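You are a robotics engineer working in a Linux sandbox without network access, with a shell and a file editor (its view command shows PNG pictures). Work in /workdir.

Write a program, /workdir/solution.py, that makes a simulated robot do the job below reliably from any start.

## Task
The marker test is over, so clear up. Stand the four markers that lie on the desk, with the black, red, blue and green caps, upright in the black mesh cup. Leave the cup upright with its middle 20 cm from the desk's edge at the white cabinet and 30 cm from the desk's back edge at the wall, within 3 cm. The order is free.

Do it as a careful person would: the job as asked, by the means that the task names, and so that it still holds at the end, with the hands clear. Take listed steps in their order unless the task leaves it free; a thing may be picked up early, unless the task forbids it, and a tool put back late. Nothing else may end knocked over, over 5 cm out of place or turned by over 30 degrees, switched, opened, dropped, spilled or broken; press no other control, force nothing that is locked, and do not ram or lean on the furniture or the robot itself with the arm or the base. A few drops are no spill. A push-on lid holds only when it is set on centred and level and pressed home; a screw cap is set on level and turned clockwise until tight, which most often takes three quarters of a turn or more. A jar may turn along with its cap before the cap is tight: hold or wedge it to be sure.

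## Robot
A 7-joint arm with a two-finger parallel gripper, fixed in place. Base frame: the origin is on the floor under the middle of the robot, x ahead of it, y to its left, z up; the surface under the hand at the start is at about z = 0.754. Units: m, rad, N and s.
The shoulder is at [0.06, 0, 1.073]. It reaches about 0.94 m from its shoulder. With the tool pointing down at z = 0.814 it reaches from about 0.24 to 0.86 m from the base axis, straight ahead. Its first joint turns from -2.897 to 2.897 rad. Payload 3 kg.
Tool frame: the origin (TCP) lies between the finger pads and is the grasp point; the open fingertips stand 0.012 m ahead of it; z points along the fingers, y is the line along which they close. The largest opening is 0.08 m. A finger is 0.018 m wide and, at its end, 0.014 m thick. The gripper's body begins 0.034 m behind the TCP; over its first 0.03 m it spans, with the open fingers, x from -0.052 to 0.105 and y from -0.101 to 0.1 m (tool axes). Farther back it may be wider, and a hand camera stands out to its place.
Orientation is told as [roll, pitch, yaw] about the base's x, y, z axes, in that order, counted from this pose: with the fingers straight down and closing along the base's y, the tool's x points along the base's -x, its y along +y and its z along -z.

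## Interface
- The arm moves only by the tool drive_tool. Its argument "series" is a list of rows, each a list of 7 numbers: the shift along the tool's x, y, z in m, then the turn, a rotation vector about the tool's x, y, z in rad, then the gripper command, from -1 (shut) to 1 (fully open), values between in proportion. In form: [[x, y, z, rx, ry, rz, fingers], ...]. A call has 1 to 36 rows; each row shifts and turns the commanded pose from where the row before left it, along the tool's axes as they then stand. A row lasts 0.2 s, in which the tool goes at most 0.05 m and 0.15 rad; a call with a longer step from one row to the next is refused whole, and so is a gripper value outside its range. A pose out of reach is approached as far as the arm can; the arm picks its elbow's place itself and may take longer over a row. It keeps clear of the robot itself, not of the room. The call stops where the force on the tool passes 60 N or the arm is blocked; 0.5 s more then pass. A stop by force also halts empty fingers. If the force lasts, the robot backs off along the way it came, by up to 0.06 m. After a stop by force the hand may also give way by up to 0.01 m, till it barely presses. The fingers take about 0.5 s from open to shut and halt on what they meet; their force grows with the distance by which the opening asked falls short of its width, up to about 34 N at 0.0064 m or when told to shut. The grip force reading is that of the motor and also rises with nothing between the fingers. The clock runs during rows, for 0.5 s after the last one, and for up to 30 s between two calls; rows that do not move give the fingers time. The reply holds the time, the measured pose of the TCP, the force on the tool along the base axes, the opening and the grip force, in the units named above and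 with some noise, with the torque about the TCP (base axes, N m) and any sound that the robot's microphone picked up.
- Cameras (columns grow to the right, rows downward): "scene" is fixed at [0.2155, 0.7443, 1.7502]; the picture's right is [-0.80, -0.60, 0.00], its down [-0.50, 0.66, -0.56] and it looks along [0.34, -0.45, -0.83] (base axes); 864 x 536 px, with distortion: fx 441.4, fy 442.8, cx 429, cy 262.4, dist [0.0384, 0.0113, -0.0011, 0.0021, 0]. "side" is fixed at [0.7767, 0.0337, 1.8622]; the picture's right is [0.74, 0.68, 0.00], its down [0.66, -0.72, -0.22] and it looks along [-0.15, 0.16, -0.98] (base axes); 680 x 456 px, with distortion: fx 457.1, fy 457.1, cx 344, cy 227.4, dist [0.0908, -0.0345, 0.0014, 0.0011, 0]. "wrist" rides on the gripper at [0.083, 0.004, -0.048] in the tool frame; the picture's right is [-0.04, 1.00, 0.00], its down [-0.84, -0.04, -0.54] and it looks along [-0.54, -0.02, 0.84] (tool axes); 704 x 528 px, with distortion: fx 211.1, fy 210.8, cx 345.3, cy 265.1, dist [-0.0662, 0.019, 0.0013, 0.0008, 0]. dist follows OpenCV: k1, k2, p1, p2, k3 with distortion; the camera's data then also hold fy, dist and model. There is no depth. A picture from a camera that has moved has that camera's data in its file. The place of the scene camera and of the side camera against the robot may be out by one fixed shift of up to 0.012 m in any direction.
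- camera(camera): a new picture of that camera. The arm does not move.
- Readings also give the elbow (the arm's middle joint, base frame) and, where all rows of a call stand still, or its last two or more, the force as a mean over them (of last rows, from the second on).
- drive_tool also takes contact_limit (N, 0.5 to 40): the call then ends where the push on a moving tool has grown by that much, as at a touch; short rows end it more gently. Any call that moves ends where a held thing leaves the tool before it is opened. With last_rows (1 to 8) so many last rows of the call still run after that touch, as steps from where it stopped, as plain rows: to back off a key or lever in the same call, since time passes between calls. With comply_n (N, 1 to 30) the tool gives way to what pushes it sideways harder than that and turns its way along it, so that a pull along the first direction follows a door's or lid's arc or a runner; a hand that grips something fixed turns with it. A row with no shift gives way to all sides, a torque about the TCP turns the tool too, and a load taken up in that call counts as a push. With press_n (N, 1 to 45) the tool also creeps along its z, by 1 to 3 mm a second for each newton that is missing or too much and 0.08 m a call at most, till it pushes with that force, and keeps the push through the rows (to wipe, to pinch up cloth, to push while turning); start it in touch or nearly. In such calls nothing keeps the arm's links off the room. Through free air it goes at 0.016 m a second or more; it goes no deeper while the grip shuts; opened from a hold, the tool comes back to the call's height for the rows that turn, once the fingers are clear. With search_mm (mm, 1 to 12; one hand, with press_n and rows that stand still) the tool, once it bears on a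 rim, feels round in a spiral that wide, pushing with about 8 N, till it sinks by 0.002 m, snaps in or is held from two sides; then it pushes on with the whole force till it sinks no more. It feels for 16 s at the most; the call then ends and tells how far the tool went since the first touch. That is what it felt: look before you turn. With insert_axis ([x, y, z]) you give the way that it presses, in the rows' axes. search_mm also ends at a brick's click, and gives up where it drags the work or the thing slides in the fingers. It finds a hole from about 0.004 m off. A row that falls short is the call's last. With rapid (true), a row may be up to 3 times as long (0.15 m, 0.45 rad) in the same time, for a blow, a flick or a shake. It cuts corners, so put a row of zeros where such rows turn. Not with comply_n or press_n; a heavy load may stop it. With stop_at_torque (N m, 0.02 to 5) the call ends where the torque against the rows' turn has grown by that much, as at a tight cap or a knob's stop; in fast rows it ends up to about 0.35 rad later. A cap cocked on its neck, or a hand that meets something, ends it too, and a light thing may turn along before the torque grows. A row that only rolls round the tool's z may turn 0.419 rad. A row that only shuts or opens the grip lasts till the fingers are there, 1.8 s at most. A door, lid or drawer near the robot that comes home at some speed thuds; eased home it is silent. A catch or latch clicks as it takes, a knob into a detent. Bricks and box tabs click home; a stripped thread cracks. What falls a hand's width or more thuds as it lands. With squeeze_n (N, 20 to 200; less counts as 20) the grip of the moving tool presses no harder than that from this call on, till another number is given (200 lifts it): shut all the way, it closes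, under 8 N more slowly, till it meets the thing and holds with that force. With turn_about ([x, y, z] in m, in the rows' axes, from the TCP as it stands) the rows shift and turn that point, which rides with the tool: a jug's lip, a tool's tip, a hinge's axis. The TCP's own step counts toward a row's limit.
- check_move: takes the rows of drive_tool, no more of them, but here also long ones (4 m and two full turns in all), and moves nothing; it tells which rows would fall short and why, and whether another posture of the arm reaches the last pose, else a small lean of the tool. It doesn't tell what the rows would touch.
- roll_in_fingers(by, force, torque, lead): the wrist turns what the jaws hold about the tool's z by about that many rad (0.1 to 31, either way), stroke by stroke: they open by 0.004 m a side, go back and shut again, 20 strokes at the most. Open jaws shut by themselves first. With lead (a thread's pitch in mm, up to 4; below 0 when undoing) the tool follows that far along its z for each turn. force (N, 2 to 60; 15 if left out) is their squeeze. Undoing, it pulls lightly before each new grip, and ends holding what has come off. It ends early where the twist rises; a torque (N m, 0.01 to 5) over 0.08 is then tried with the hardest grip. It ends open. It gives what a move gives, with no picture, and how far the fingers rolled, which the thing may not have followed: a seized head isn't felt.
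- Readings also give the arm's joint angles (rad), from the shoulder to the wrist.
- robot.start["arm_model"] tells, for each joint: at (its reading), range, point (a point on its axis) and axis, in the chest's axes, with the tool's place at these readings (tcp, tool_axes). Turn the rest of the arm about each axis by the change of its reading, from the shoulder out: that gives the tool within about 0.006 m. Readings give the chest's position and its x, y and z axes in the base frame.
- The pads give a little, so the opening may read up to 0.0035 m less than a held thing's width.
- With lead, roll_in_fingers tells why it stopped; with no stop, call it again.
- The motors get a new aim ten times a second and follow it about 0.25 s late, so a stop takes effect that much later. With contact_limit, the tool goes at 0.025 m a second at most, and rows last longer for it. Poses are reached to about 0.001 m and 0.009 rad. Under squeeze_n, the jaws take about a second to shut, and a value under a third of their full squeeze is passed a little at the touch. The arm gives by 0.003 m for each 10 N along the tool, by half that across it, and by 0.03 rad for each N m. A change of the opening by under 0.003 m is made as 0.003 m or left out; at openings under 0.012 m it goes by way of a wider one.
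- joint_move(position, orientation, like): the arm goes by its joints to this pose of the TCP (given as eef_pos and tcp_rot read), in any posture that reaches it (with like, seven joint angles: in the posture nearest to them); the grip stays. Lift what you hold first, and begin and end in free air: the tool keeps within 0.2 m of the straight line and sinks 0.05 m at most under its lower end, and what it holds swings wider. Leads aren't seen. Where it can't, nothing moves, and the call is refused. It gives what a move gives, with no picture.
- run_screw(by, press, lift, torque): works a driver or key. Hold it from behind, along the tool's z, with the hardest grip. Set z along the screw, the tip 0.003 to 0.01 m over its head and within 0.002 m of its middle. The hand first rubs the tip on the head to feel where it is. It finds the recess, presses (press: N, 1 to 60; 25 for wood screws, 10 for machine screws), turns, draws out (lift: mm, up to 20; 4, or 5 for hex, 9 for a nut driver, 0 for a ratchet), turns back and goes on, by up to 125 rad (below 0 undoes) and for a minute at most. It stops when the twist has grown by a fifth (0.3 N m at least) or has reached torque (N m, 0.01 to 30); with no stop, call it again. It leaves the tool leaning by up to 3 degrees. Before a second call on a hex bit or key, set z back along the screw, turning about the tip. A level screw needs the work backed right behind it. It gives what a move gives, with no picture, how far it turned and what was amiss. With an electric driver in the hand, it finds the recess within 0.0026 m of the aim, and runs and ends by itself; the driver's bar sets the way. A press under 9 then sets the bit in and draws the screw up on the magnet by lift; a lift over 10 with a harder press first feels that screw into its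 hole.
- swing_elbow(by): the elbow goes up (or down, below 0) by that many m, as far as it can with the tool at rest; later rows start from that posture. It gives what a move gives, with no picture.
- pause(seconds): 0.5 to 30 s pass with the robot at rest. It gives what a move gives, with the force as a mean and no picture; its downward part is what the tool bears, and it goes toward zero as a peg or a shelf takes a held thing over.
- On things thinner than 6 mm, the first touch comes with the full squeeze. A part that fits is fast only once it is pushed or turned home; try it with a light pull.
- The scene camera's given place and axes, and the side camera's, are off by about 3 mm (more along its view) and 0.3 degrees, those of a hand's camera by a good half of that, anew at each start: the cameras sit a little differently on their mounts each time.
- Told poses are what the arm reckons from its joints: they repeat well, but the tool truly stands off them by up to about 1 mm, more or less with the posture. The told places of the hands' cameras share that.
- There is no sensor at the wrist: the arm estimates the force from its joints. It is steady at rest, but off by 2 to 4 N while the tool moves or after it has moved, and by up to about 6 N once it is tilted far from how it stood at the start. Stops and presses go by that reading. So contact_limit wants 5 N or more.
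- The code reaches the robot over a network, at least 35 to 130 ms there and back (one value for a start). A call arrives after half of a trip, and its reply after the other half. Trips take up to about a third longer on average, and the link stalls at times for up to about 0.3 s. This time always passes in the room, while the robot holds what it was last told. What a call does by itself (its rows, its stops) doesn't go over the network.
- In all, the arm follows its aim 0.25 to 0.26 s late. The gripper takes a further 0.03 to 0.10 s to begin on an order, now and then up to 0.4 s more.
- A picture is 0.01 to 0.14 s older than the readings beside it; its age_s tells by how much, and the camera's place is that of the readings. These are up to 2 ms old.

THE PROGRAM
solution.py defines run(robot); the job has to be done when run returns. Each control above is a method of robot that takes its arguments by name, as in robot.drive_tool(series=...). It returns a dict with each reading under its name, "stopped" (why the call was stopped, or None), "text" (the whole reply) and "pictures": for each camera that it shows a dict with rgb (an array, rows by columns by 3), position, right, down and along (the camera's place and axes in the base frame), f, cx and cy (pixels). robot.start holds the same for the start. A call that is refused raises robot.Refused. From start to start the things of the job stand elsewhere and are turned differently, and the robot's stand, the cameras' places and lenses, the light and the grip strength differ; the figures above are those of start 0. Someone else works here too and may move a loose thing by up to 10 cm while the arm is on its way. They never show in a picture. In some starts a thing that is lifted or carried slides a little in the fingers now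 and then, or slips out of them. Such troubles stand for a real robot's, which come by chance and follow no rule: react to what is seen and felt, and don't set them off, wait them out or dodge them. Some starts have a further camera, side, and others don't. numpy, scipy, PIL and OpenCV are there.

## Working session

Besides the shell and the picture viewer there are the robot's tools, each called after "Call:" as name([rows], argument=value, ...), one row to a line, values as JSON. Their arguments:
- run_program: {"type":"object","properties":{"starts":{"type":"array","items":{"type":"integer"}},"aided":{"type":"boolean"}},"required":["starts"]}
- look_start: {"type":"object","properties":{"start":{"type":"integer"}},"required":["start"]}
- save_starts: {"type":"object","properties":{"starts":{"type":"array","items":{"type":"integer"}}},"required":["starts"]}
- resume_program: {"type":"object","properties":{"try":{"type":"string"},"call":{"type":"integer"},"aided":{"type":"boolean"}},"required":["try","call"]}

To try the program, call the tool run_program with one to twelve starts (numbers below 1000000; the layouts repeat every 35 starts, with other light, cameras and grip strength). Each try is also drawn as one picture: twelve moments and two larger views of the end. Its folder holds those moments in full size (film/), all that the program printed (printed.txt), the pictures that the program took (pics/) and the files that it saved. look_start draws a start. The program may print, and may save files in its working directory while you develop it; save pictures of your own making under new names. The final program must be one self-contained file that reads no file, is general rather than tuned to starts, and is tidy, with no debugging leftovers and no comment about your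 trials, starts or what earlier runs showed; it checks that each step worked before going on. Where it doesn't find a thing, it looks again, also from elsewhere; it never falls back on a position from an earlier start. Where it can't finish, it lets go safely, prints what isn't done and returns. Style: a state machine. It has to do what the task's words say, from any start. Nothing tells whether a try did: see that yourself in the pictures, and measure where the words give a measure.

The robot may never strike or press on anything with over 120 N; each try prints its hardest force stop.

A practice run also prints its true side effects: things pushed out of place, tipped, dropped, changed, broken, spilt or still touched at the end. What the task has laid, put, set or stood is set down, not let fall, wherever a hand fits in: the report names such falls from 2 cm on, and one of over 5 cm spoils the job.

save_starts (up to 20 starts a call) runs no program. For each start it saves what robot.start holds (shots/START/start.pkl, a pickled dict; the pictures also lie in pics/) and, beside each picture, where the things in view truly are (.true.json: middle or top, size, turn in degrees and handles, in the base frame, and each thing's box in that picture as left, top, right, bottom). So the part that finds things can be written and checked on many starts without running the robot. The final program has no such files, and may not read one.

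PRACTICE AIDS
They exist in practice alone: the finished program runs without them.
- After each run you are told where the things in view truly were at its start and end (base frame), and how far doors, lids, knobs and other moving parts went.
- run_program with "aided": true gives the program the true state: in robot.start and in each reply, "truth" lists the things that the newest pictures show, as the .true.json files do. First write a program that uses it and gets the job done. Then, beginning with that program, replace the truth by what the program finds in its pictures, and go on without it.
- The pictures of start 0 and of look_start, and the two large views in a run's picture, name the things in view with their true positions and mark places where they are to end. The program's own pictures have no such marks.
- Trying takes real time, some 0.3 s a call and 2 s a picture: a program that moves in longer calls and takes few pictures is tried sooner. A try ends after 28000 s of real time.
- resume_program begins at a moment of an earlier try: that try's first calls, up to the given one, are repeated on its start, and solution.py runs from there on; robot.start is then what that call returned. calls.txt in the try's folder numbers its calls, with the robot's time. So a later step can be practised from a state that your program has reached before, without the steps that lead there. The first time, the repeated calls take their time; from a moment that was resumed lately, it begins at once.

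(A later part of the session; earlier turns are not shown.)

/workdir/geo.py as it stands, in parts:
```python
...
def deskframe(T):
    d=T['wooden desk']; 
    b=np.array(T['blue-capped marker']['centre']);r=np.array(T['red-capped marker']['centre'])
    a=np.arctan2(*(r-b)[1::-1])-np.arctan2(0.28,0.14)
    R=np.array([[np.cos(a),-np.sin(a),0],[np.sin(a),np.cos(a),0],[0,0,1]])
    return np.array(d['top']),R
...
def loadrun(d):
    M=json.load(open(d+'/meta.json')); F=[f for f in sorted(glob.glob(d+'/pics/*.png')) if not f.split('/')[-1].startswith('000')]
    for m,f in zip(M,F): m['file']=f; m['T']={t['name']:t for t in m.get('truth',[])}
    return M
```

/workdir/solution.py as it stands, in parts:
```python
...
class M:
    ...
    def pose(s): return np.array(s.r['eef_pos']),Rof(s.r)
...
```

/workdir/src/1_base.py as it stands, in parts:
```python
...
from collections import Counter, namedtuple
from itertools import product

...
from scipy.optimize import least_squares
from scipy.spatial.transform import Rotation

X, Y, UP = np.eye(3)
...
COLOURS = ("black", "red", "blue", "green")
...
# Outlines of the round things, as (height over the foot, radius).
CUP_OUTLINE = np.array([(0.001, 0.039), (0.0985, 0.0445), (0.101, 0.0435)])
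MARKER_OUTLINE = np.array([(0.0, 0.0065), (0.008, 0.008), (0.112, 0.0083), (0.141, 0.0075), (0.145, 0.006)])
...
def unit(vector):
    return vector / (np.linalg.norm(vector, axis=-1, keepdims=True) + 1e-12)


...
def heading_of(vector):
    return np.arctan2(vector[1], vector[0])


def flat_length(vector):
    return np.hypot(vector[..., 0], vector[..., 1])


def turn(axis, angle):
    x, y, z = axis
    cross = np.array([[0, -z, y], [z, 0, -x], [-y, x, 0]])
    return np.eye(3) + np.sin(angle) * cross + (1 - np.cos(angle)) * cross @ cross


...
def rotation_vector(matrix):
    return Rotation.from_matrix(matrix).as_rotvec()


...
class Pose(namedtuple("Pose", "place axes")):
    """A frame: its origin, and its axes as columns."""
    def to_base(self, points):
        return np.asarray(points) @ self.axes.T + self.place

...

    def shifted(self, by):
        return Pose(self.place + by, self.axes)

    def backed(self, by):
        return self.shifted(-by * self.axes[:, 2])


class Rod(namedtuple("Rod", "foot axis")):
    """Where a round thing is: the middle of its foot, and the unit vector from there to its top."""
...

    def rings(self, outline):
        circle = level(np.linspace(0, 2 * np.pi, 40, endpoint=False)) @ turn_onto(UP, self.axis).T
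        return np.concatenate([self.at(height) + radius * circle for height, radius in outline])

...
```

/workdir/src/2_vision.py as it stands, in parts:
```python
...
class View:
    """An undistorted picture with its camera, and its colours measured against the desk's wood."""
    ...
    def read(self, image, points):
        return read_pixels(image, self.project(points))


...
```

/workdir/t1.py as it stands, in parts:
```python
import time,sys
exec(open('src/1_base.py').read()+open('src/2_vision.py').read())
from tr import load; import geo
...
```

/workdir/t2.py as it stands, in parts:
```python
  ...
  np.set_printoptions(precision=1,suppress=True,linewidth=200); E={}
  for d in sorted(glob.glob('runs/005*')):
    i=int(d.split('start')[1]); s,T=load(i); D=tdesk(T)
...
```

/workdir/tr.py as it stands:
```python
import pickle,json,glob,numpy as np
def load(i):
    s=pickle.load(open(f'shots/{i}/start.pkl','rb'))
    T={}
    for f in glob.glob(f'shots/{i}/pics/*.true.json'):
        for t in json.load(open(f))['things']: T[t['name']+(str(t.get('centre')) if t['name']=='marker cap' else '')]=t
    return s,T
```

View /workdir/v/a.png

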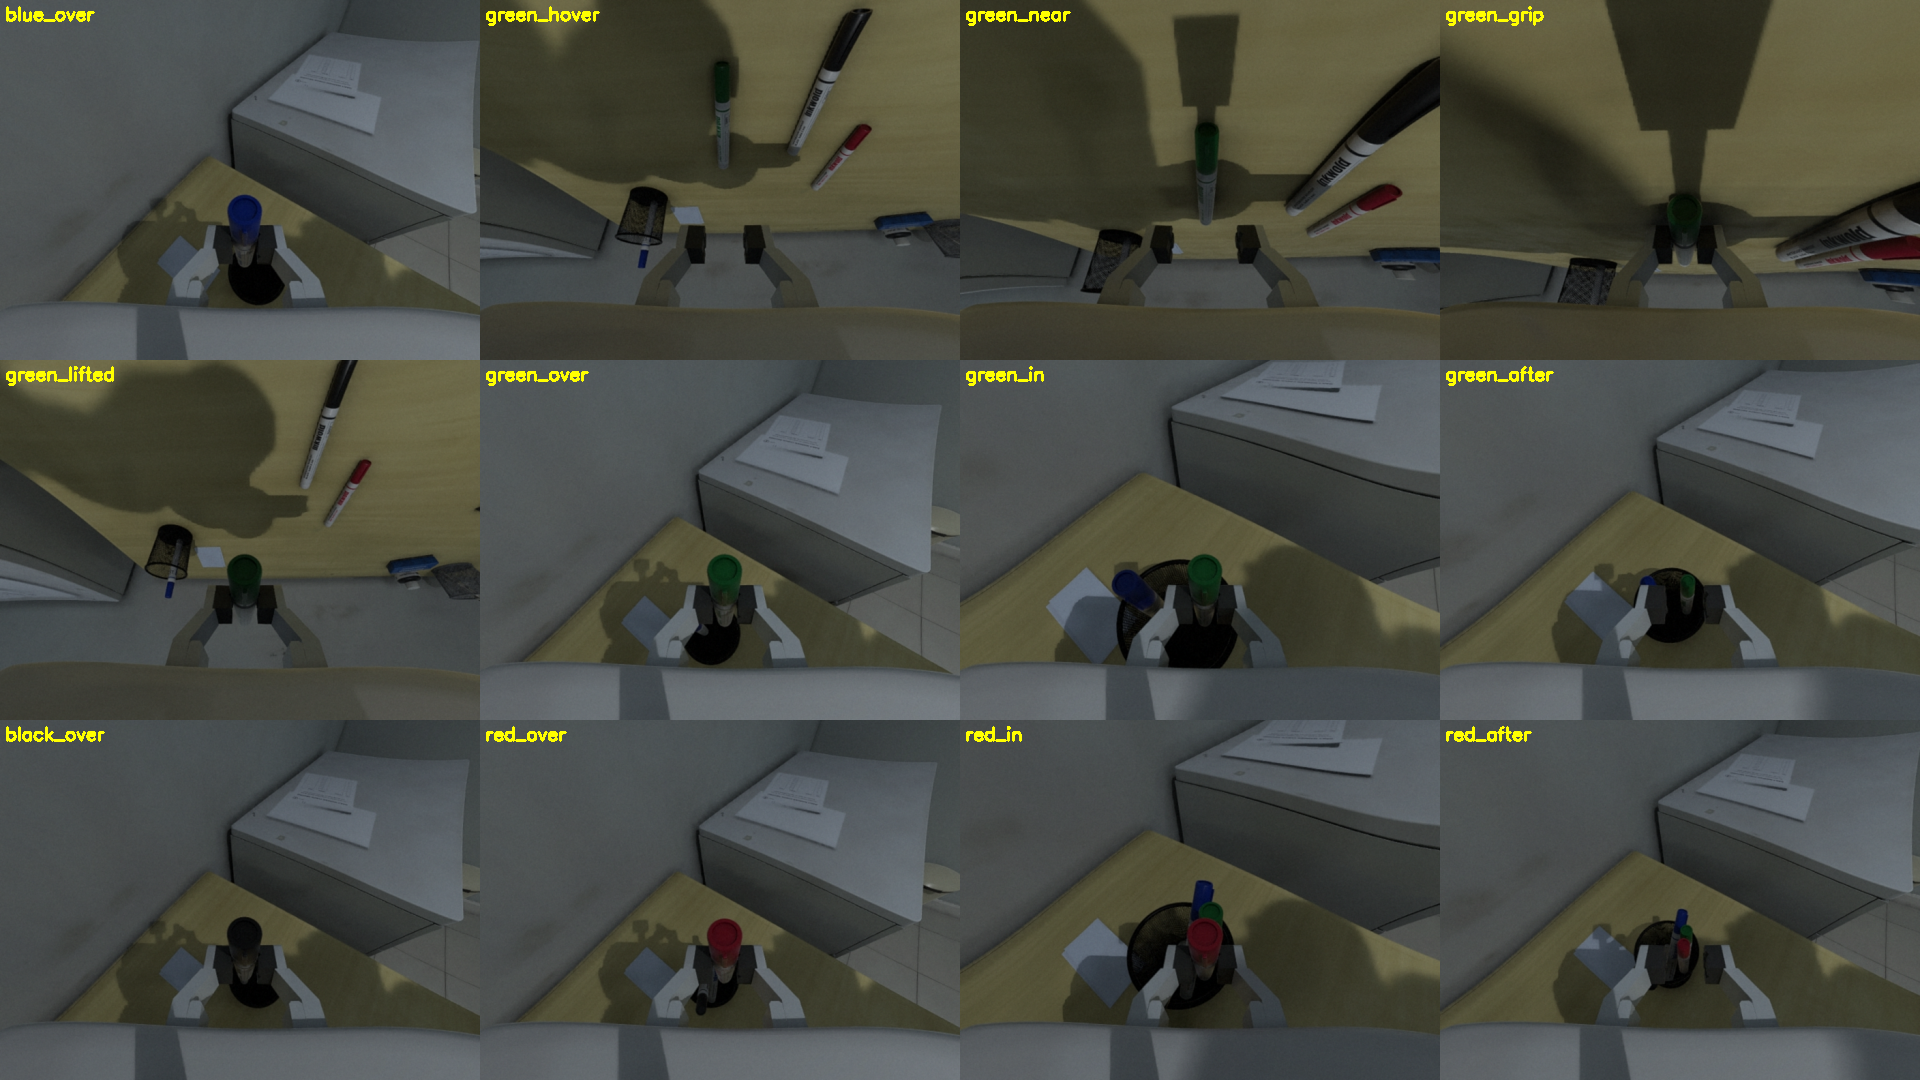

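```bash
cd /workdir && sed -n 1,62p runs/005_start4/printed.txt | cut -c1-230; ls runs/005_start4; head -20 runs/005_start4/calls.txt | cut -c1-200
```

```text
jm 1.7 [0.6458, 0.0433, 1.1013] F [-1.1, 2.1, -1.6] w 0.08 0.1 q [0.094, 0.195, -0.024, 1.71, 0.009, 1.389, -0.007] None []
  PIC survey [('mesh ', [0.64, 0.038, 0.801], 0, 168.0)]
jm 3.4 [0.6373, 0.0799, 0.9594] F [-0.4, 3.1, -0.8] w 0.08 0.2 q [0.136, 0.234, 0.002, 2.068, -0.005, 0.838, 0.077] None []
  PIC cup_hover [('mesh ', [0.64, 0.038, 0.801], 0, 168.0)]
line 5.0 [0.6375, 0.08, 0.8904] F [0.4, 2.9, -0.3] w 0.0299 0.1 q [0.131, 0.354, 0.005, 2.094, 0.003, 0.696, 0.068] None []
    err [0.2458 0.0899 0.4   ] [ 0.0048  0.0033 -0.0004]
  PIC cup_near [('mesh ', [0.557, 0.057, 0.801], 0, 169.0)]
line 6.7 [0.5516, 0.0995, 0.8902] F [-2.0, 1.7, -1.1] w 0.0299 0.0 q [0.171, 0.162, 0.03, 2.395, -0.021, 0.585, 0.105] None []
    err [-0.6145  0.7735  0.2   ] [-0.0067 -0.0028 -0.0032]
line 8.0 [0.5521, 0.0985, 0.84] F [-1.9, 1.5, -0.3] w 0.0299 0.1 q [0.164, 0.286, 0.03, 2.389, -0.016, 0.469, 0.087] None []
    err [-0.1145 -0.2265  0.    ] [0.0015 0.0042 0.0068]
grip 9.0 [0.5529, 0.0979, 0.8415] F [-2.0, 2.2, 2.9] w 0.0044 53.6 q [0.173, 0.283, 0.023, 2.388, -0.031, 0.475, 0.103] None [('mean force', [-2.04, 1.91, 2.01])]
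  PIC cup_grip [('mesh ', [0.557, 0.056, 0.802], 1, 168.0)]
line 10.0 [0.5512, 0.0987, 0.8537] F [-1.5, 3.3, -2.4] w 0.0043 54.2 q [0.155, 0.25, 0.038, 2.395, 0.007, 0.501, 0.077] None []
    err [-1.0145 -0.0265 -1.3   ] [ 0.0116  0.0043 -0.0022]
line 12.4 [0.7209, 0.0911, 0.8553] F [-0.6, 1.3, -0.4] w 0.0034 53.9 q [0.124, 0.627, 0.016, 1.747, -0.012, 0.764, 0.031] None []
    err [ 0.0076 -0.8599  0.3   ] [ 0.0023 -0.0028 -0.0022]
  PIC cup_carried [('mesh ', [0.725, 0.05, 0.802], 1, 177.0)]
line 13.9 [0.7219, 0.092, 0.8541] F [-0.4, 2.2, 2.0] w 0.0034 54.4 q [0.127, 0.63, 0.012, 1.745, -0.017, 0.757, 0.037] stopped in row 4: the force on the tool changed by as much as was asked; the commanded pose now lies on the row
    err [ 1.0076  0.0401 18.1   ] [-0.0031 -0.0084 -0.0002]
grip 14.9 [0.7215, 0.0917, 0.8533] F [0.8, 2.1, 0.2] w 0.0304 0.2 q [0.122, 0.632, 0.016, 1.744, -0.01, 0.763, 0.03] None [('mean force', [0.3, 2.07, 0.44])]
line 16.6 [0.721, 0.0926, 0.9402] F [0.3, 2.7, -2.4] w 0.0304 0.0 q [0.124, 0.496, 0.017, 1.719, -0.012, 0.927, 0.033] None []
    err [0.1076 0.6401 0.2   ] [-0.002  -0.0002 -0.0002]
  PIC cup_down [('mesh ', [0.726, 0.05, 0.801], 0, 177.0)]
jm 19.4 [0.4434, 0.1401, 0.9067] F [-0.5, 1.7, -0.4] w 0.0304 0.1 q [0.223, -0.143, 0.035, 2.84, -0.768, 0.154, 1.072] None []
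  PIC blue_hover [('blue-', [0.483, 0.137, 0.759], 90, -94.0)]
line 21.1 [0.4449, 0.1382, 0.816] F [-1.4, 1.5, -1.3] w 0.0404 0.1 q [0.117, 0.227, 0.061, 2.595, -1.796, 0.099, 2.023] None []
    err [ 0.5418 -1.5021 -0.5175] [-0.002  -0.0018  0.0011]
  PIC blue_near [('blue-', [0.483, 0.137, 0.759], 90, -94.0)]
line 22.6 [0.4447, 0.1407, 0.7671] F [-1.1, 1.5, -1.6] w 0.0404 0.1 q [-0.548, 0.51, 0.709, 2.548, -1.993, 0.394, 2.066] None []
    err [0.3418 0.9979 0.5825] [ 0.0004  0.0051 -0.0002]
grip 23.7 [0.4444, 0.1406, 0.7669] F [-1.1, 2.0, -1.8] w 0.0149 54.6 q [-0.548, 0.51, 0.707, 2.548, -1.995, 0.393, 2.068] None [('mean force', [-1.05, 1.94, -1.83])]
  PIC blue_grip [('blue-', [0.483, 0.137, 0.759], 90, -94.0)]
line 26.5 [0.4429, 0.1397, 0.9664] F [-0.3, 0.9, -1.5] w 0.0149 54.3 q [0.056, -0.374, 0.344, 2.866, -0.098, 0.319, 0.557] None []
    err [-1.4582 -0.0021 -0.1175] [0.0001 0.0021 0.0008]
  PIC blue_lifted [('blue-', [0.482, 0.136, 0.959], 90, -94.0)]
jm 30.8 [0.7432, 0.0614, 1.0325] F [2.6, 5.1, -4.1] w 0.0149 53.9 q [0.316, 0.429, 0.005, 1.815, -1.424, 1.187, -0.965] None []
  PIC blue_over [('blue-', [0.747, 0.054, 0.994], 0, 31.0)]
line 33.3 [0.7426, 0.0598, 0.8779] F [1.5, 2.7, -3.5] w 0.0149 53.9 q [0.332, 0.707, -0.023, 1.763, -1.513, 1.147, -0.723] None []
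    err [-0.2222 -1.0297  0.1638] [ 0.0003 -0.001  -0.0001]
  PIC blue_in [('blue-', [0.746, 0.053, 0.839], 0, 31.0)]
line 36.1 [0.7432, 0.0605, 0.8642] F [1.4, 4.6, -1.7] w 0.0149 53.5 q [0.335, 0.737, -0.024, 1.747, -1.517, 1.143, -0.707] stopped in row 10: the force on the tool changed by as much as was asked; the commanded pose now lies on th
    err [ 0.3778 -0.3297  7.4638] [ 0.0005 -0.0013  0.0018]
grip 37.3 [0.7432, 0.0603, 0.8642] F [1.7, 3.8, -2.6] w 0.0239 0.0 q [0.335, 0.737, -0.024, 1.749, -1.518, 1.143, -0.705] None [('mean force', [1.78, 4.17, -2.25])]
line 38.4 [0.7283, 0.0847, 0.8733] F [0.9, 3.3, -3.8] w 0.0239 0.1 q [0.368, 0.703, -0.005, 1.78, -1.489, 1.182, -0.705] None []
    err [-0.2585  0.3096 -1.1606] [ 0.002   0.     -0.0011]
line 39.8 [0.728, 0.085, 0.9542] F [1.4, 3.4, -3.6] w 0.0239 0.0 q [0.367, 0.545, 0.0, 1.833, -1.447, 1.201, -0.827] None []
    err [-0.3  0.3  0.9] [-0.0057  0.0049  0.0013]
  PIC blue_after [('mesh ', [0.729, 0.052, 0.801], 0, 178.0), ('blue-', [0.75, 0.056, 0.824], 1, 43.0)]
jm 43.4 [0.5216, 0.2352, 0.9063] F [-1.2, 1.2, -0.1] w 0.0239 0.1 q [0.384, 0.122, 0.052, 2.489, -0.67, 0.278, 1.131] None []
  PIC green_hover [('green', [0.56, 0.232, 0.759], 90, -94.0)]
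line 45.2 [0.5207, 0.2332, 0.8171] F [0.5, 1.2, -0.7] w 0.0399 0.1 q [0.578, 0.377, -0.195, 2.405, -1.018, 0.101, 1.478] None []
    err [-0.6582 -1.5021  0.5825] [-0.0019  0.0002 -0.0009]
  PIC green_near [('green', [0.56, 0.232, 0.759], 90, -94.0)]
line 46.5 [0.5216, 0.2356, 0.7664] F [-1.3, 1.8, -0.6] w 0.0399 0.0 q [0.714, 0.552, -0.346, 2.314, -1.169, -0.01, 1.682] None []
    err [ 0.2418  0.8979 -0.1175] [-0.0017  0.0022  0.0011]
grip 47.5 [0.5217, 0.2353, 0.7666] F [-1.0, 1.6, -0.4] w 0.0149 54.0 q [0.714, 0.552, -0.347, 2.316, -1.169, -0.009, 1.682] None [('mean force', [-1.09, 1.6, -0.51])]
  PIC green_grip [('green', [0.56, 0.232, 0.759], 90, -94.0)]
line 50.3 [0.5211, 0.2349, 0.9654] F [0.9, -0.1, -2.3] w 0.0149 54.1 q [0.433, -0.024, 0.042, 2.492, -0.456, 0.415, 0.937] None []
    err [-0.2582  0.1979 -1.1175] [-0.0027  0.0023  0.0008]
  PIC green_lifted [('green', [0.559, 0.231, 0.958], 90, -94.0)]
jm 55.0 [0.7116, 0.0422, 1.0323] F [-1.0, 2.2, -2.9] w 0.0149 54.1 q [0.326, 0.335, -0.024, 1.957, -1.447, 1.164, -0.92] None []
calls.txt
film
film.png
meta.json
pics
printed.txt
solution.py
1 1.7 s joint_move
2 1.8 s camera
3 3.4 s joint_move
4 3.5 s camera
5 5.0 s drive_tool
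6 5.1 s camera
7 6.7 s drive_tool
8 8.0 s drive_tool
9 9.0 s drive_tool
10 9.1 s camera
11 10.0 s drive_tool
12 12.4 s drive_tool
13 12.5 s camera
14 13.9 s drive_tool
15 14.9 s drive_tool
16 16.6 s drive_tool
17 16.7 s camera
18 19.4 s joint_move
19 19.5 s camera
20 21.1 s drive_tool
```

```bash
cd /workdir && cat runs/*/printed.txt | grep -o "stopped in row.*" | sed 's/row [0-9]*/row N/; s/[0-9.]\+/#/g' | sort | uniq -c | sort -rn | cut -c1-420; grep -h "Refused" runs/*/printed.txt | sort | uniq -c | cut -c1-400; python3 - <<'E'
from geo import *
for d in sorted(glob.glob('runs/005*')):
    M=loadrun(d); old={}
    for m in M:
        for k,t in m['T'].items():
            if 'centre' in t and k!='marker cap':
                if k in old and m['tag'].endswith(('hover','near','grip')) and np.linalg.norm(np.subtract(t['centre'],old[k]))>0.015: print(d,m['tag'],k,old[k],t['centre'])
                old[k]=t['centre']
E
```

```text
     36 stopped in row N: the force on the tool changed by as much as was asked; the commanded pose now lies on the row's line, as far along as the tool got [('stopped in row #', "the force on the tool changed by as much as was asked; the commanded pose now lies on the row's line, as far along as the tool got")]
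      2 stopped in row N: the force on the tool passed its limit at # N (the readings are from after the stop); the commanded pose is now the measured one [('stops so far', '#, the hardest at # N'), ('stopped in row #', 'the force on the tool passed its limit at # N (the readings are from after the stop); the commanded pose is now the measured one')]
      7 Refused: it found no way there; nothing moved
      1 ['Refused', 'start']
runs/005_start4 cup_near mesh pen cup [0.64, 0.038, 0.801] [0.557, 0.057, 0.801]
```

```bash
cd /workdir && cp solution.py old_aided.py && python3 - <<'E'
import re
s=open('src/1_base.py').read()
s=s.replace("from scipy.spatial.transform","from scipy.spatial import ConvexHull\nfrom scipy.spatial.transform")
s=s.replace("(0.001, 0.039), (0.0985","(0.001, 0.041), (0.0985")
s=s.replace('''    def rings(self, outline):''','''    def shifted(self, by):
        return Rod(self.foot + by, self.axis)

    def rings(self, outline):''')
open('src/1_base.py','w').write(s)
E
cat > src/15_hand.py <<'E'


# ---------------------------------------------------------------------------------------------
# The shape of the hand, in the tool's frame
# ---------------------------------------------------------------------------------------------

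def frustum(*faces):
    """The corners of a solid with these rectangular cross-sections: (z, x range, y range)."""
    return np.array([(x, y, z) for z, xs, ys in faces for x, y in product(xs, ys)])


FINGERTIP, WIDE_OPEN = 0.012, 0.08
DOWNWARD = np.diag([-1.0, 1.0, -1.0])
PALM = frustum((-0.034, (-0.02, 0.02), (-0.1, 0.1)), (-0.115, (-0.033, 0.033), (-0.103, 0.103)))
CONNECTOR = frustum((-0.046, (-0.052, -0.02), (-0.017, 0.017)), (-0.088, (-0.052, -0.02), (-0.017, 0.017)))
CAMERA = frustum((-0.036, (0.075, 0.11), (-0.025, 0.025)), (-0.09, (0.03, 0.125), (-0.025, 0.025)))


def finger_solids(opening):
    inner, xs = opening / 2, (-0.0092, 0.0092)
    tip = (inner, inner + 0.014)
    solids = [frustum((FINGERTIP, xs, tip), (-0.006, xs, tip)),
              frustum((-0.006, xs, (inner + 0.004, inner + 0.016)),
                      (-0.034, (-0.011, 0.011), (inner + 0.006, inner + 0.029)))]
    return solids + [solid * [1, -1, 1] for solid in solids]


def hand_solids(opening):
    return finger_solids(opening) + [PALM, CONNECTOR, CAMERA]


@lru_cache
def hand_faces(opening):
    return [np.unique(ConvexHull(solid).equations.round(6), axis=0) for solid in hand_solids(opening)]


def hand_gap(points, opening):
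    """How far points lie outside the hand, at the least."""
    return np.min([(points @ faces[:, :3].T + faces[:, 3]).max(axis=-1) for faces in hand_faces(opening)], axis=0)


def hand_axes(heading, tilt):
    """The tool's axes with the fingers tilted from straight down towards a heading, the camera behind them."""
    return turn(UP, heading) @ turn(Y, -tilt) @ DOWNWARD
E
sed -i 's/^from itertools import product/from functools import lru_cache\nfrom itertools import product/' src/1_base.py
cat > src/3_arm.py <<'E'


# ---------------------------------------------------------------------------------------------
# Moving
# ---------------------------------------------------------------------------------------------

TOUCH_FORCE = 6
CREEP = 0.0015


class Trouble(Exception):
    """A step did not work out."""


class Chain:
    """The arm's kinematics."""

    def __init__(self, start):
        model = {name: np.asarray(values, float) for name, values in start["arm_model"].items()}
        chest = Pose(np.asarray(start["chest position"], float), np.asarray(start["chest axes"], float).T)
        self.rest = model["at"]
        self.lowest = model["range"][:, 0] + [0.1, 0.1, 0.1, 0.45, 0.4, 0.08, 0.15]
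        self.highest = model["range"][:, 1] - [0.1, 0.1, 0.1, 0.05, 0.4, 0.08, 0.15]
        self.points = chest.to_base(model["point"])
        self.axes = unit(model["axis"] @ chest.axes.T)
        self.tool = Pose(chest.to_base(model["tcp"]),
                         Rotation.from_matrix(chest.axes @ model["tool_axes"].T).as_matrix())

    def bearing(self, point):
        return heading_of(point - self.points[0])

    def forward(self, angles):
        """The tool's pose, and a point on each joint's axis and that axis, at these joint angles."""
        link, points, axes = Pose(np.zeros(3), np.eye(3)), [], []
        for point, axis, angle in zip(self.points, self.axes, angles - self.rest):
            points.append(link.to_base(point))
            axes.append(link.axes @ axis)
            rotation = turn(axis, angle)
            link = Pose(link.to_base(point - rotation @ point), link.axes @ rotation)
        return Pose(link.to_base(self.tool.place), link.axes @ self.tool.axes), np.array(points), np.array(axes)

    def solve(self, pose, seed):
        """Joint angles near the seed that come closest to a pose, and whether they reach it."""
        stiffness = np.array([0.1, 0.1, 0.8, 0.1, 0.3, 0.1, 0.1])

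        def misses(angles):
            tool, _, _ = self.forward(angles)
            return np.r_[1000 * (tool.place - pose.place), 300 * rotation_vector(tool.axes @ pose.axes.T),
                         stiffness * (angles - seed)]

        def slopes(angles):
            tool, points, axes = self.forward(angles)
            return np.vstack([1000 * np.cross(axes, tool.place - points).T, 300 * axes.T, np.diag(stiffness)])

        angles = np.clip(seed, self.lowest, self.highest)
        for _ in range(60):
            matrix, miss = slopes(angles), misses(angles)
            step = np.linalg.solve(matrix.T @ matrix + 30 * np.eye(7), -matrix.T @ miss)
            matrix[:, ((angles <= self.lowest) & (step < 0)) | ((angles >= self.highest) & (step > 0))] = 0
            step = np.linalg.solve(matrix.T @ matrix + 30 * np.eye(7), -matrix.T @ miss)
            if np.linalg.norm(miss[:6]) < 0.2 or np.abs(step).max() < 1e-4:
                break
            angles = np.clip(angles + step * min(1, 0.3 / np.abs(step).max()), self.lowest, self.highest)
        return angles, np.linalg.norm(miss[:6]) < 0.5

    def posture(self, pose, near):
        """Comfortable joint angles for a pose, or None where it is out of reach."""
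        seeds = [near] + [np.array([self.bearing(pose.place), 0.5, 0, 1.8, roll, pitch, spin])
                          for (roll, pitch), spin in product(((0, 0.8), (0, -0.3), (-1.4, 1), (1.4, 1)), (0, -2.2))]
        found = [angles for angles, reached in (self.solve(pose, seed) for seed in seeds) if reached]
        return min(found, default=None, key=lambda angles:
                   1.5 * angles[2] ** 2 + 0.5 * angles[4] ** 2 + 0.4 * np.linalg.norm(angles - near))


class Arm:
    """The robot's controls, with the pose last commanded (aim) and the latest readings."""

    def __init__(self, robot):
        self.robot = robot
        self.chain = Chain(robot.start)
        self.note(robot.start)
        self.aim = self.pose
        self.opening = WIDE_OPEN

    def note(self, reply):
        self.pose = Pose(np.asarray(reply["eef_pos"], float),
                         Rotation.from_euler("xyz", reply["tcp_rot"]).as_matrix() @ DOWNWARD)
        self.angles = np.asarray(reply["joint angles"], float)
        self.width = float(reply["width"])
        self.stopped = reply.get("stopped")

    def look(self, camera="wrist"):
        solids = finger_solids(self.width) + [PALM]
        return View(self.robot.camera(camera=camera)["pictures"][camera], map(self.pose.to_base, solids))

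    def drive(self, rows, **options):
        fingers = 2 * self.opening / WIDE_OPEN - 1
        self.note(self.robot.drive_tool(series=[[*map(float, row), float(fingers)] for row in rows], **options))

    def set_fingers(self, opening, **options):
        self.opening = min(opening, WIDE_OPEN)
        self.drive(np.zeros((1, 6)), **options)

    def glide(self, pose, step=0.02, **options):
        """Go in a straight line, by this step in each row. Tells whether the tool arrived unhindered."""
        start, way = self.aim, pose.place - self.aim.place
        twist = rotation_vector(start.axes.T @ pose.axes)
        count = int(np.clip(np.ceil(max(np.linalg.norm(way) / step, np.linalg.norm(twist) / 0.08)), 1, 36))
        self.drive([np.r_[way @ start.axes @ Rotation.from_rotvec(twist * row / count).as_matrix(), twist] / count
                    for row in range(count)], **options)
        arrived = not self.stopped and np.linalg.norm(self.pose.place - pose.place) < 0.004
        self.aim = pose if arrived else self.pose
        return arrived

    def feel_towards(self, pose, step=0.004):
        """Glide, but stop at a touch."""
        return self.glide(pose, step, contact_limit=TOUCH_FORCE)

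    def rise(self, by, step=0.02):
        return self.glide(self.aim.shifted(by * UP), step)

    def travel(self, pose, clearance):
        """Go to a pose by the joints, on a way where clearance(joint angles) stays large enough."""
        end = self.chain.posture(pose, self.angles)
        if end is None or clearance(end) < 0.003:
            raise Trouble("the hand cannot get to a place that it needs")
        needed = min(0.025, clearance(self.angles) - 0.004, clearance(end) - 0.004)
        for stops in self.ways_to(pose, end):
            legs = zip([self.angles] + stops, stops)
            if all(clearance(angles) >= needed for leg in legs for angles in np.linspace(*leg, 16)):
                for angles in stops:
                    self.move_joints(pose if angles is end else self.chain.forward(angles)[0], angles)
                return
        raise Trouble("there is no clear way for the arm")

    def ways_to(self, pose, end):
        """Lists of postures that lead to the end, from the most direct one to those over a high arch."""
        def between(share, lift):
            seed = self.angles + share * (end - self.angles)
            place = self.pose.place + share * (pose.place - self.pose.place) + lift * UP
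            return self.chain.solve(Pose(place, self.chain.forward(seed)[0].axes), seed)[0]

        shares = np.linspace(0, 1, 2 + int(np.abs(end - self.angles).max() / 0.9))
        for lift in (0, 0.04, 0.08):
            yield [between(share, lift) for share in shares[1:-1]] + [end]
        for lift in (0.04, 0.08, 0.14, 0.22):
            yield [between(share, lift) for share in shares] + [end]

    def move_joints(self, pose, angles):
        orientation = Rotation.from_matrix(pose.axes @ DOWNWARD.T).as_euler("xyz")
        self.note(self.robot.joint_move(position=pose.place.tolist(), orientation=orientation.tolist(),
                                        like=angles.tolist()))
        self.aim = self.pose if self.stopped else pose
        if self.stopped:
            raise Trouble(f"the arm stopped on its way: {self.stopped}")
E
cat > t3.py <<'E'
import time
exec(''.join(open('src/'+f).read() for f in ['1_base.py','15_hand.py','2_vision.py','3_arm.py']))
from tr import load; import geo
np.set_printoptions(precision=2,suppress=True,linewidth=200)
def tdesk(T):
    o,R=geo.deskframe(T); return Pose(o+R@[.29,-.42,0],R)
if __name__=='__main__':
  t0=time.time()
  for i in range(35):
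    s,T=load(i); D=tdesk(T); C=Chain(s); h=heading_of(D.axes[:,0]); out=[]
    for c in COLOURS:
        p=np.array(T[c+'-capped marker']['centre'])+D.axes[:,0]*(0.069-0.125)
        P=Pose(p,hand_axes(h,0.35)).backed(0.0075)
        q=C.posture(P.shifted(0.045*UP),C.rest)
        if q is None: out.append(c+' None'); continue
        q2,ok=C.solve(P,q)
        if not ok or abs(q2-q).max()>0.5 or abs(q2[2])>0.4: out.append(f'{c} {ok} {q[[2,4,5,6]]}>{q2[[2,4,5,6]]}')
    if out: print(i,*out)
  print(time.time()-t0)
E
python3 t3.py
```

```text
0 black True [-0.48 -0.24  0.18  1.14]>[-0.44 -0.22  0.09  1.15] green True [-0.52 -0.28  0.03  1.  ]>[-0.47 -0.26 -0.06  1.01]
1 black True [-0.61 -0.32  0.05  1.24]>[-0.54 -0.28 -0.05  1.25] blue False [-0.24  0.47 -0.38  0.28]>[-0.47  0.   -0.5   0.72]
2 black True [-0.6  -0.33  0.01  1.16]>[-0.54 -0.3  -0.09  1.17] blue False [-0.2   0.37 -0.38  0.21]>[-0.4   0.   -0.5   0.55]
3 black True [-0.55 -0.33  0.07  1.12]>[-0.5  -0.3  -0.02  1.13] green True [-0.57 -0.32 -0.06  0.9 ]>[-0.5  -0.3  -0.16  0.92]
4 black True [-0.53 -0.29  0.1   1.14]>[-0.48 -0.26  0.01  1.15]
5 green True [-0.55 -0.3   0.03  1.06]>[-0.49 -0.27 -0.07  1.08]
6 black True [-0.58 -0.34  0.08  1.22]>[-0.52 -0.31 -0.01  1.23]
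7 green True [-0.67  0.46 -0.05  0.48]>[-0.41  0.48 -0.17  0.47]
8 black True [-0.51 -0.28  0.13  1.15]>[-0.47 -0.25  0.04  1.16] green True [-0.55 -0.31 -0.02  0.98]>[-0.49 -0.28 -0.11  1.  ]
9 black True [-0.5  -0.25  0.14  1.15]>[-0.46 -0.23  0.06  1.17] green True [-0.54 -0.29 -0.    1.  ]>[-0.48 -0.26 -0.1   1.01]
10 green True [-0.57 -0.34 -0.02  0.98]>[-0.51 -0.31 -0.13  1.  ]
11 blue True [-0.02  0.7  -0.39  0.12]>[-0.41  0.11 -0.5   0.66]
12 black True [-0.56 -0.3   0.02  1.11]>[-0.5  -0.27 -0.07  1.12] green True [-0.56 -0.25 -0.11  0.85]>[-0.48 -0.23 -0.21  0.88]
13 green True [-0.69  0.46 -0.06  0.48]>[-0.42  0.47 -0.18  0.48]
14 black True [-0.6  -0.35  0.04  1.2 ]>[-0.54 -0.32 -0.05  1.21]
15 black True [-0.52 -0.26  0.07  1.09]>[-0.47 -0.24 -0.02  1.1 ]
16 black True [-0.48 -0.23  0.14  1.1 ]>[-0.44 -0.2   0.06  1.11] green True [-0.5  -0.25  0.    0.94]>[-0.45 -0.23 -0.09  0.95]
17 black True [-0.61 -0.35  0.05  1.22]>[-0.54 -0.31 -0.04  1.23]
18 black True [-0.45 -0.18  0.17  1.07]>[-0.41 -0.16  0.1   1.09] green True [-0.46 -0.2   0.03  0.92]>[-0.41 -0.18 -0.05  0.93]
19 green True [-0.49 -0.22 -0.01  0.91]>[-0.44 -0.2  -0.1   0.92]
20 red None
21 blue True [ 0.06  0.74 -0.37  0.02]>[-0.43  0.09 -0.5   0.58]
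22 black True [-0.6  -0.31  0.03  1.2 ]>[-0.53 -0.28 -0.07  1.21] blue False [-0.22  0.42 -0.39  0.25]>[-0.44  0.   -0.5   0.65]
23 black True [-0.56 -0.31  0.06  1.15]>[-0.5  -0.28 -0.03  1.17]
26 black True [-0.57 -0.31  0.06  1.19]>[-0.52 -0.28 -0.03  1.21]
27 black True [-0.53 -0.28  0.14  1.23]>[-0.49 -0.25  0.05  1.24] green True [-0.61 -0.34 -0.02  1.1 ]>[-0.54 -0.31 -0.12  1.12]
28 black True [-0.45 -0.41  0.17  1.25]>[-0.44 -0.4   0.08  1.28] green True [-0.56 -0.34  0.02  1.02]>[-0.5  -0.31 -0.09  1.03]
29 black True [-0.58 -0.3   0.01  1.12]>[-0.51 -0.28 -0.09  1.14] blue False [-0.19  0.35 -0.38  0.2 ]>[-0.37  0.   -0.5   0.54]
31 green True [-0.48 -0.25  0.06  0.97]>[-0.44 -0.23 -0.03  0.99]
32 black True [-0.45 -0.2   0.13  1.02]>[-0.41 -0.18  0.06  1.03]
33 blue True [-0.72  0.55 -0.07  0.55]>[-0.42  0.54 -0.2   0.56] green True [-0.52 -0.27  0.14  1.19]>[-0.47 -0.24  0.05  1.2 ]
34 green True [-0.69  0.36 -0.02  0.54]>[-0.46  0.4  -0.13  0.53]
5.059864521026611
```

```bash
cd /workdir && python3 - <<'E'
s=open('src/3_arm.py').read()
a=s.index("    def solve(self"); b=s.index("    def posture(self")
s=s[:a]+'''    def solve(self, pose, seed):
        """Joint angles near the seed that come closest to a pose, and whether they reach it."""
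        damping = np.diag([1, 1, 8, 1, 1, 1, 1]) * 1e-4
        angles = np.clip(seed, self.lowest, self.highest)
        for _ in range(60):
            tool, points, axes = self.forward(angles)
            miss = np.r_[pose.place - tool.place, 0.3 * rotation_vector(pose.axes @ tool.axes.T)]
            if np.linalg.norm(miss) < 3e-4:
                return angles, True
            slopes = np.hstack([np.cross(axes, tool.place - points), 0.3 * axes])
            step = np.linalg.solve(slopes @ slopes.T + damping, slopes @ miss)
            slopes[((angles <= self.lowest) & (step < 0)) | ((angles >= self.highest) & (step > 0))] = 0
            step = np.linalg.solve(slopes @ slopes.T + damping, slopes @ miss)
            if np.abs(step).max() < 2e-4:
                break
            angles = np.clip(angles + step * min(1, 0.3 / np.abs(step).max()), self.lowest, self.highest)
        return angles, False

'''+s[b:]
open('src/3_arm.py','w').write(s)
E
sed -i 's/0.35)).backed(0.0075)/0.26)).backed(0.0065)/' t3.py; python3 t3.py
cat > /tmp/b.py <<'E'
import sys; sys.path.insert(0,'/workdir')
from t3 import *
for i in range(35):
    s,T=load(i); D=tdesk(T); C=Chain(s); g=D.to_base(CUP_GOAL); b=C.bearing(g)
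    if i not in (0,1,5,7,20,23,29,32,33): continue
    o=''
    for dh in np.arange(-2.2,2.3,0.2):
        q=C.posture(Pose(g+UP*0.131,hand_axes(b+dh+np.pi,0.26-np.pi/2)),C.rest)
        o+='.' if q is None else str(int(abs(q[2])*5))
    print(i,round(flat_length(g-C.points[0]),2),round(b-heading_of(D.axes[:,0]),2),o)
s,T=load(20); D=tdesk(T); C=Chain(s); h=heading_of(D.axes[:,0])
for c in COLOURS:
  p=np.array(T[c+'-capped marker']['centre']); print(c,flat_length(p-C.points[0]),C.bearing(p)-h)
for sg in (0.125,0.135):
  for pitch in (0.26,0.45,0.6,0.8):
    o=[]
    for roll in (0,0.1,0.2,0.3):
      for yaw in (0,0.3,0.6):
        p=np.array(T['red-capped marker']['centre'])+D.axes[:,0]*(0.069-sg)
        P=Pose(p,turn(D.axes[:,0],roll)@hand_axes(h+yaw+np.pi,-pitch)).backed(0.008)
        o.append(int(C.posture(P,C.rest) is not None))
    print(sg,pitch,o)
E
python3 /tmp/b.py
```

```text
5 blue True [-0.69 -0.2  -0.09  0.85]>[-0.51 -0.24 -0.22  0.91]
7 blue True [-0.18  1.2  -0.18 -0.27]>[ 0.04  0.6  -0.36  0.22] green True [-0.47 -0.45  0.05  1.13]>[-0.44 -0.41 -0.06  1.14]
9 blue True [-0.58  0.07 -0.11  0.57]>[-0.41 -0.08 -0.24  0.71]
10 blue True [-0.64  0.07 -0.11  0.49]>[-0.47 -0.19 -0.26  0.72]
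13 blue True [-0.12  1.23 -0.2  -0.3 ]>[ 0.03  0.57 -0.37  0.24]
20 red None
21 blue True [-0.05  1.01 -0.21 -0.24]>[ 0.04  0.47 -0.38  0.19] green True [-0.47 -0.52  0.04  1.09]>[-0.47 -0.5  -0.09  1.12]
24 blue True [-0.08  1.01 -0.2  -0.22]>[ 0.03  0.48 -0.37  0.19] green True [-0.49 -0.4   0.03  1.01]>[-0.44 -0.33 -0.09  0.99]
25 blue True [-0.6   0.34 -0.17  0.37]>[-0.49 -0.1  -0.33  0.73] green True [-0.45 -0.36  0.04  1.  ]>[-0.41 -0.29 -0.07  0.99]
30 green True [-0.49 -0.35  0.04  1.1 ]>[-0.43 -0.28 -0.08  1.07]
33 blue True [-0.22 -1.03  0.13  1.7 ]>[-0.42 -1.21 -0.01  1.93]
34 blue True [-0.56  1.07 -0.1  -0.16]>[-0.37  2.22 -0.06 -1.29]
3.2517361640930176
0 0.68 0.2 ..11110001...10000111..
1 0.63 0.15 0001100003...3500001100
5 0.66 0.23 .011110011...100001110.
7 0.61 0.19 0001000003...3000001100
20 0.66 0.73 .001100001...100011110.
23 0.66 0.12 .011110012...200000110.
29 0.66 0.09 .011100002...200001110.
32 0.71 0.15 ..11110110...00002111..
33 0.66 0.35 .011100002...200001110.
black 0.7663077258673567 1.1958895114037553
red 0.8795370684195181 1.1231954343814503
blue 0.5670742797235651 1.1320388145456852
green 0.6872407050837429 1.1010991987766332
0.125 0.26 [0, 0, 0, 0, 0, 0, 0, 1, 1, 1, 1, 1]
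0.125 0.45 [0, 0, 1, 0, 1, 1, 0, 1, 1, 1, 1, 1]
0.125 0.6 [0, 1, 1, 0, 1, 1, 1, 1, 1, 1, 1, 1]
0.125 0.8 [0, 1, 1, 0, 1, 1, 0, 1, 1, 1, 1, 1]
0.135 0.26 [0, 0, 0, 0, 0, 1, 0, 1, 1, 1, 1, 1]
0.135 0.45 [0, 0, 1, 0, 1, 1, 1, 1, 1, 1, 1, 1]
0.135 0.6 [0, 1, 1, 0, 1, 1, 1, 1, 1, 1, 1, 1]
0.135 0.8 [0, 1, 1, 0, 1, 1, 1, 1, 1, 1, 1, 1]
```

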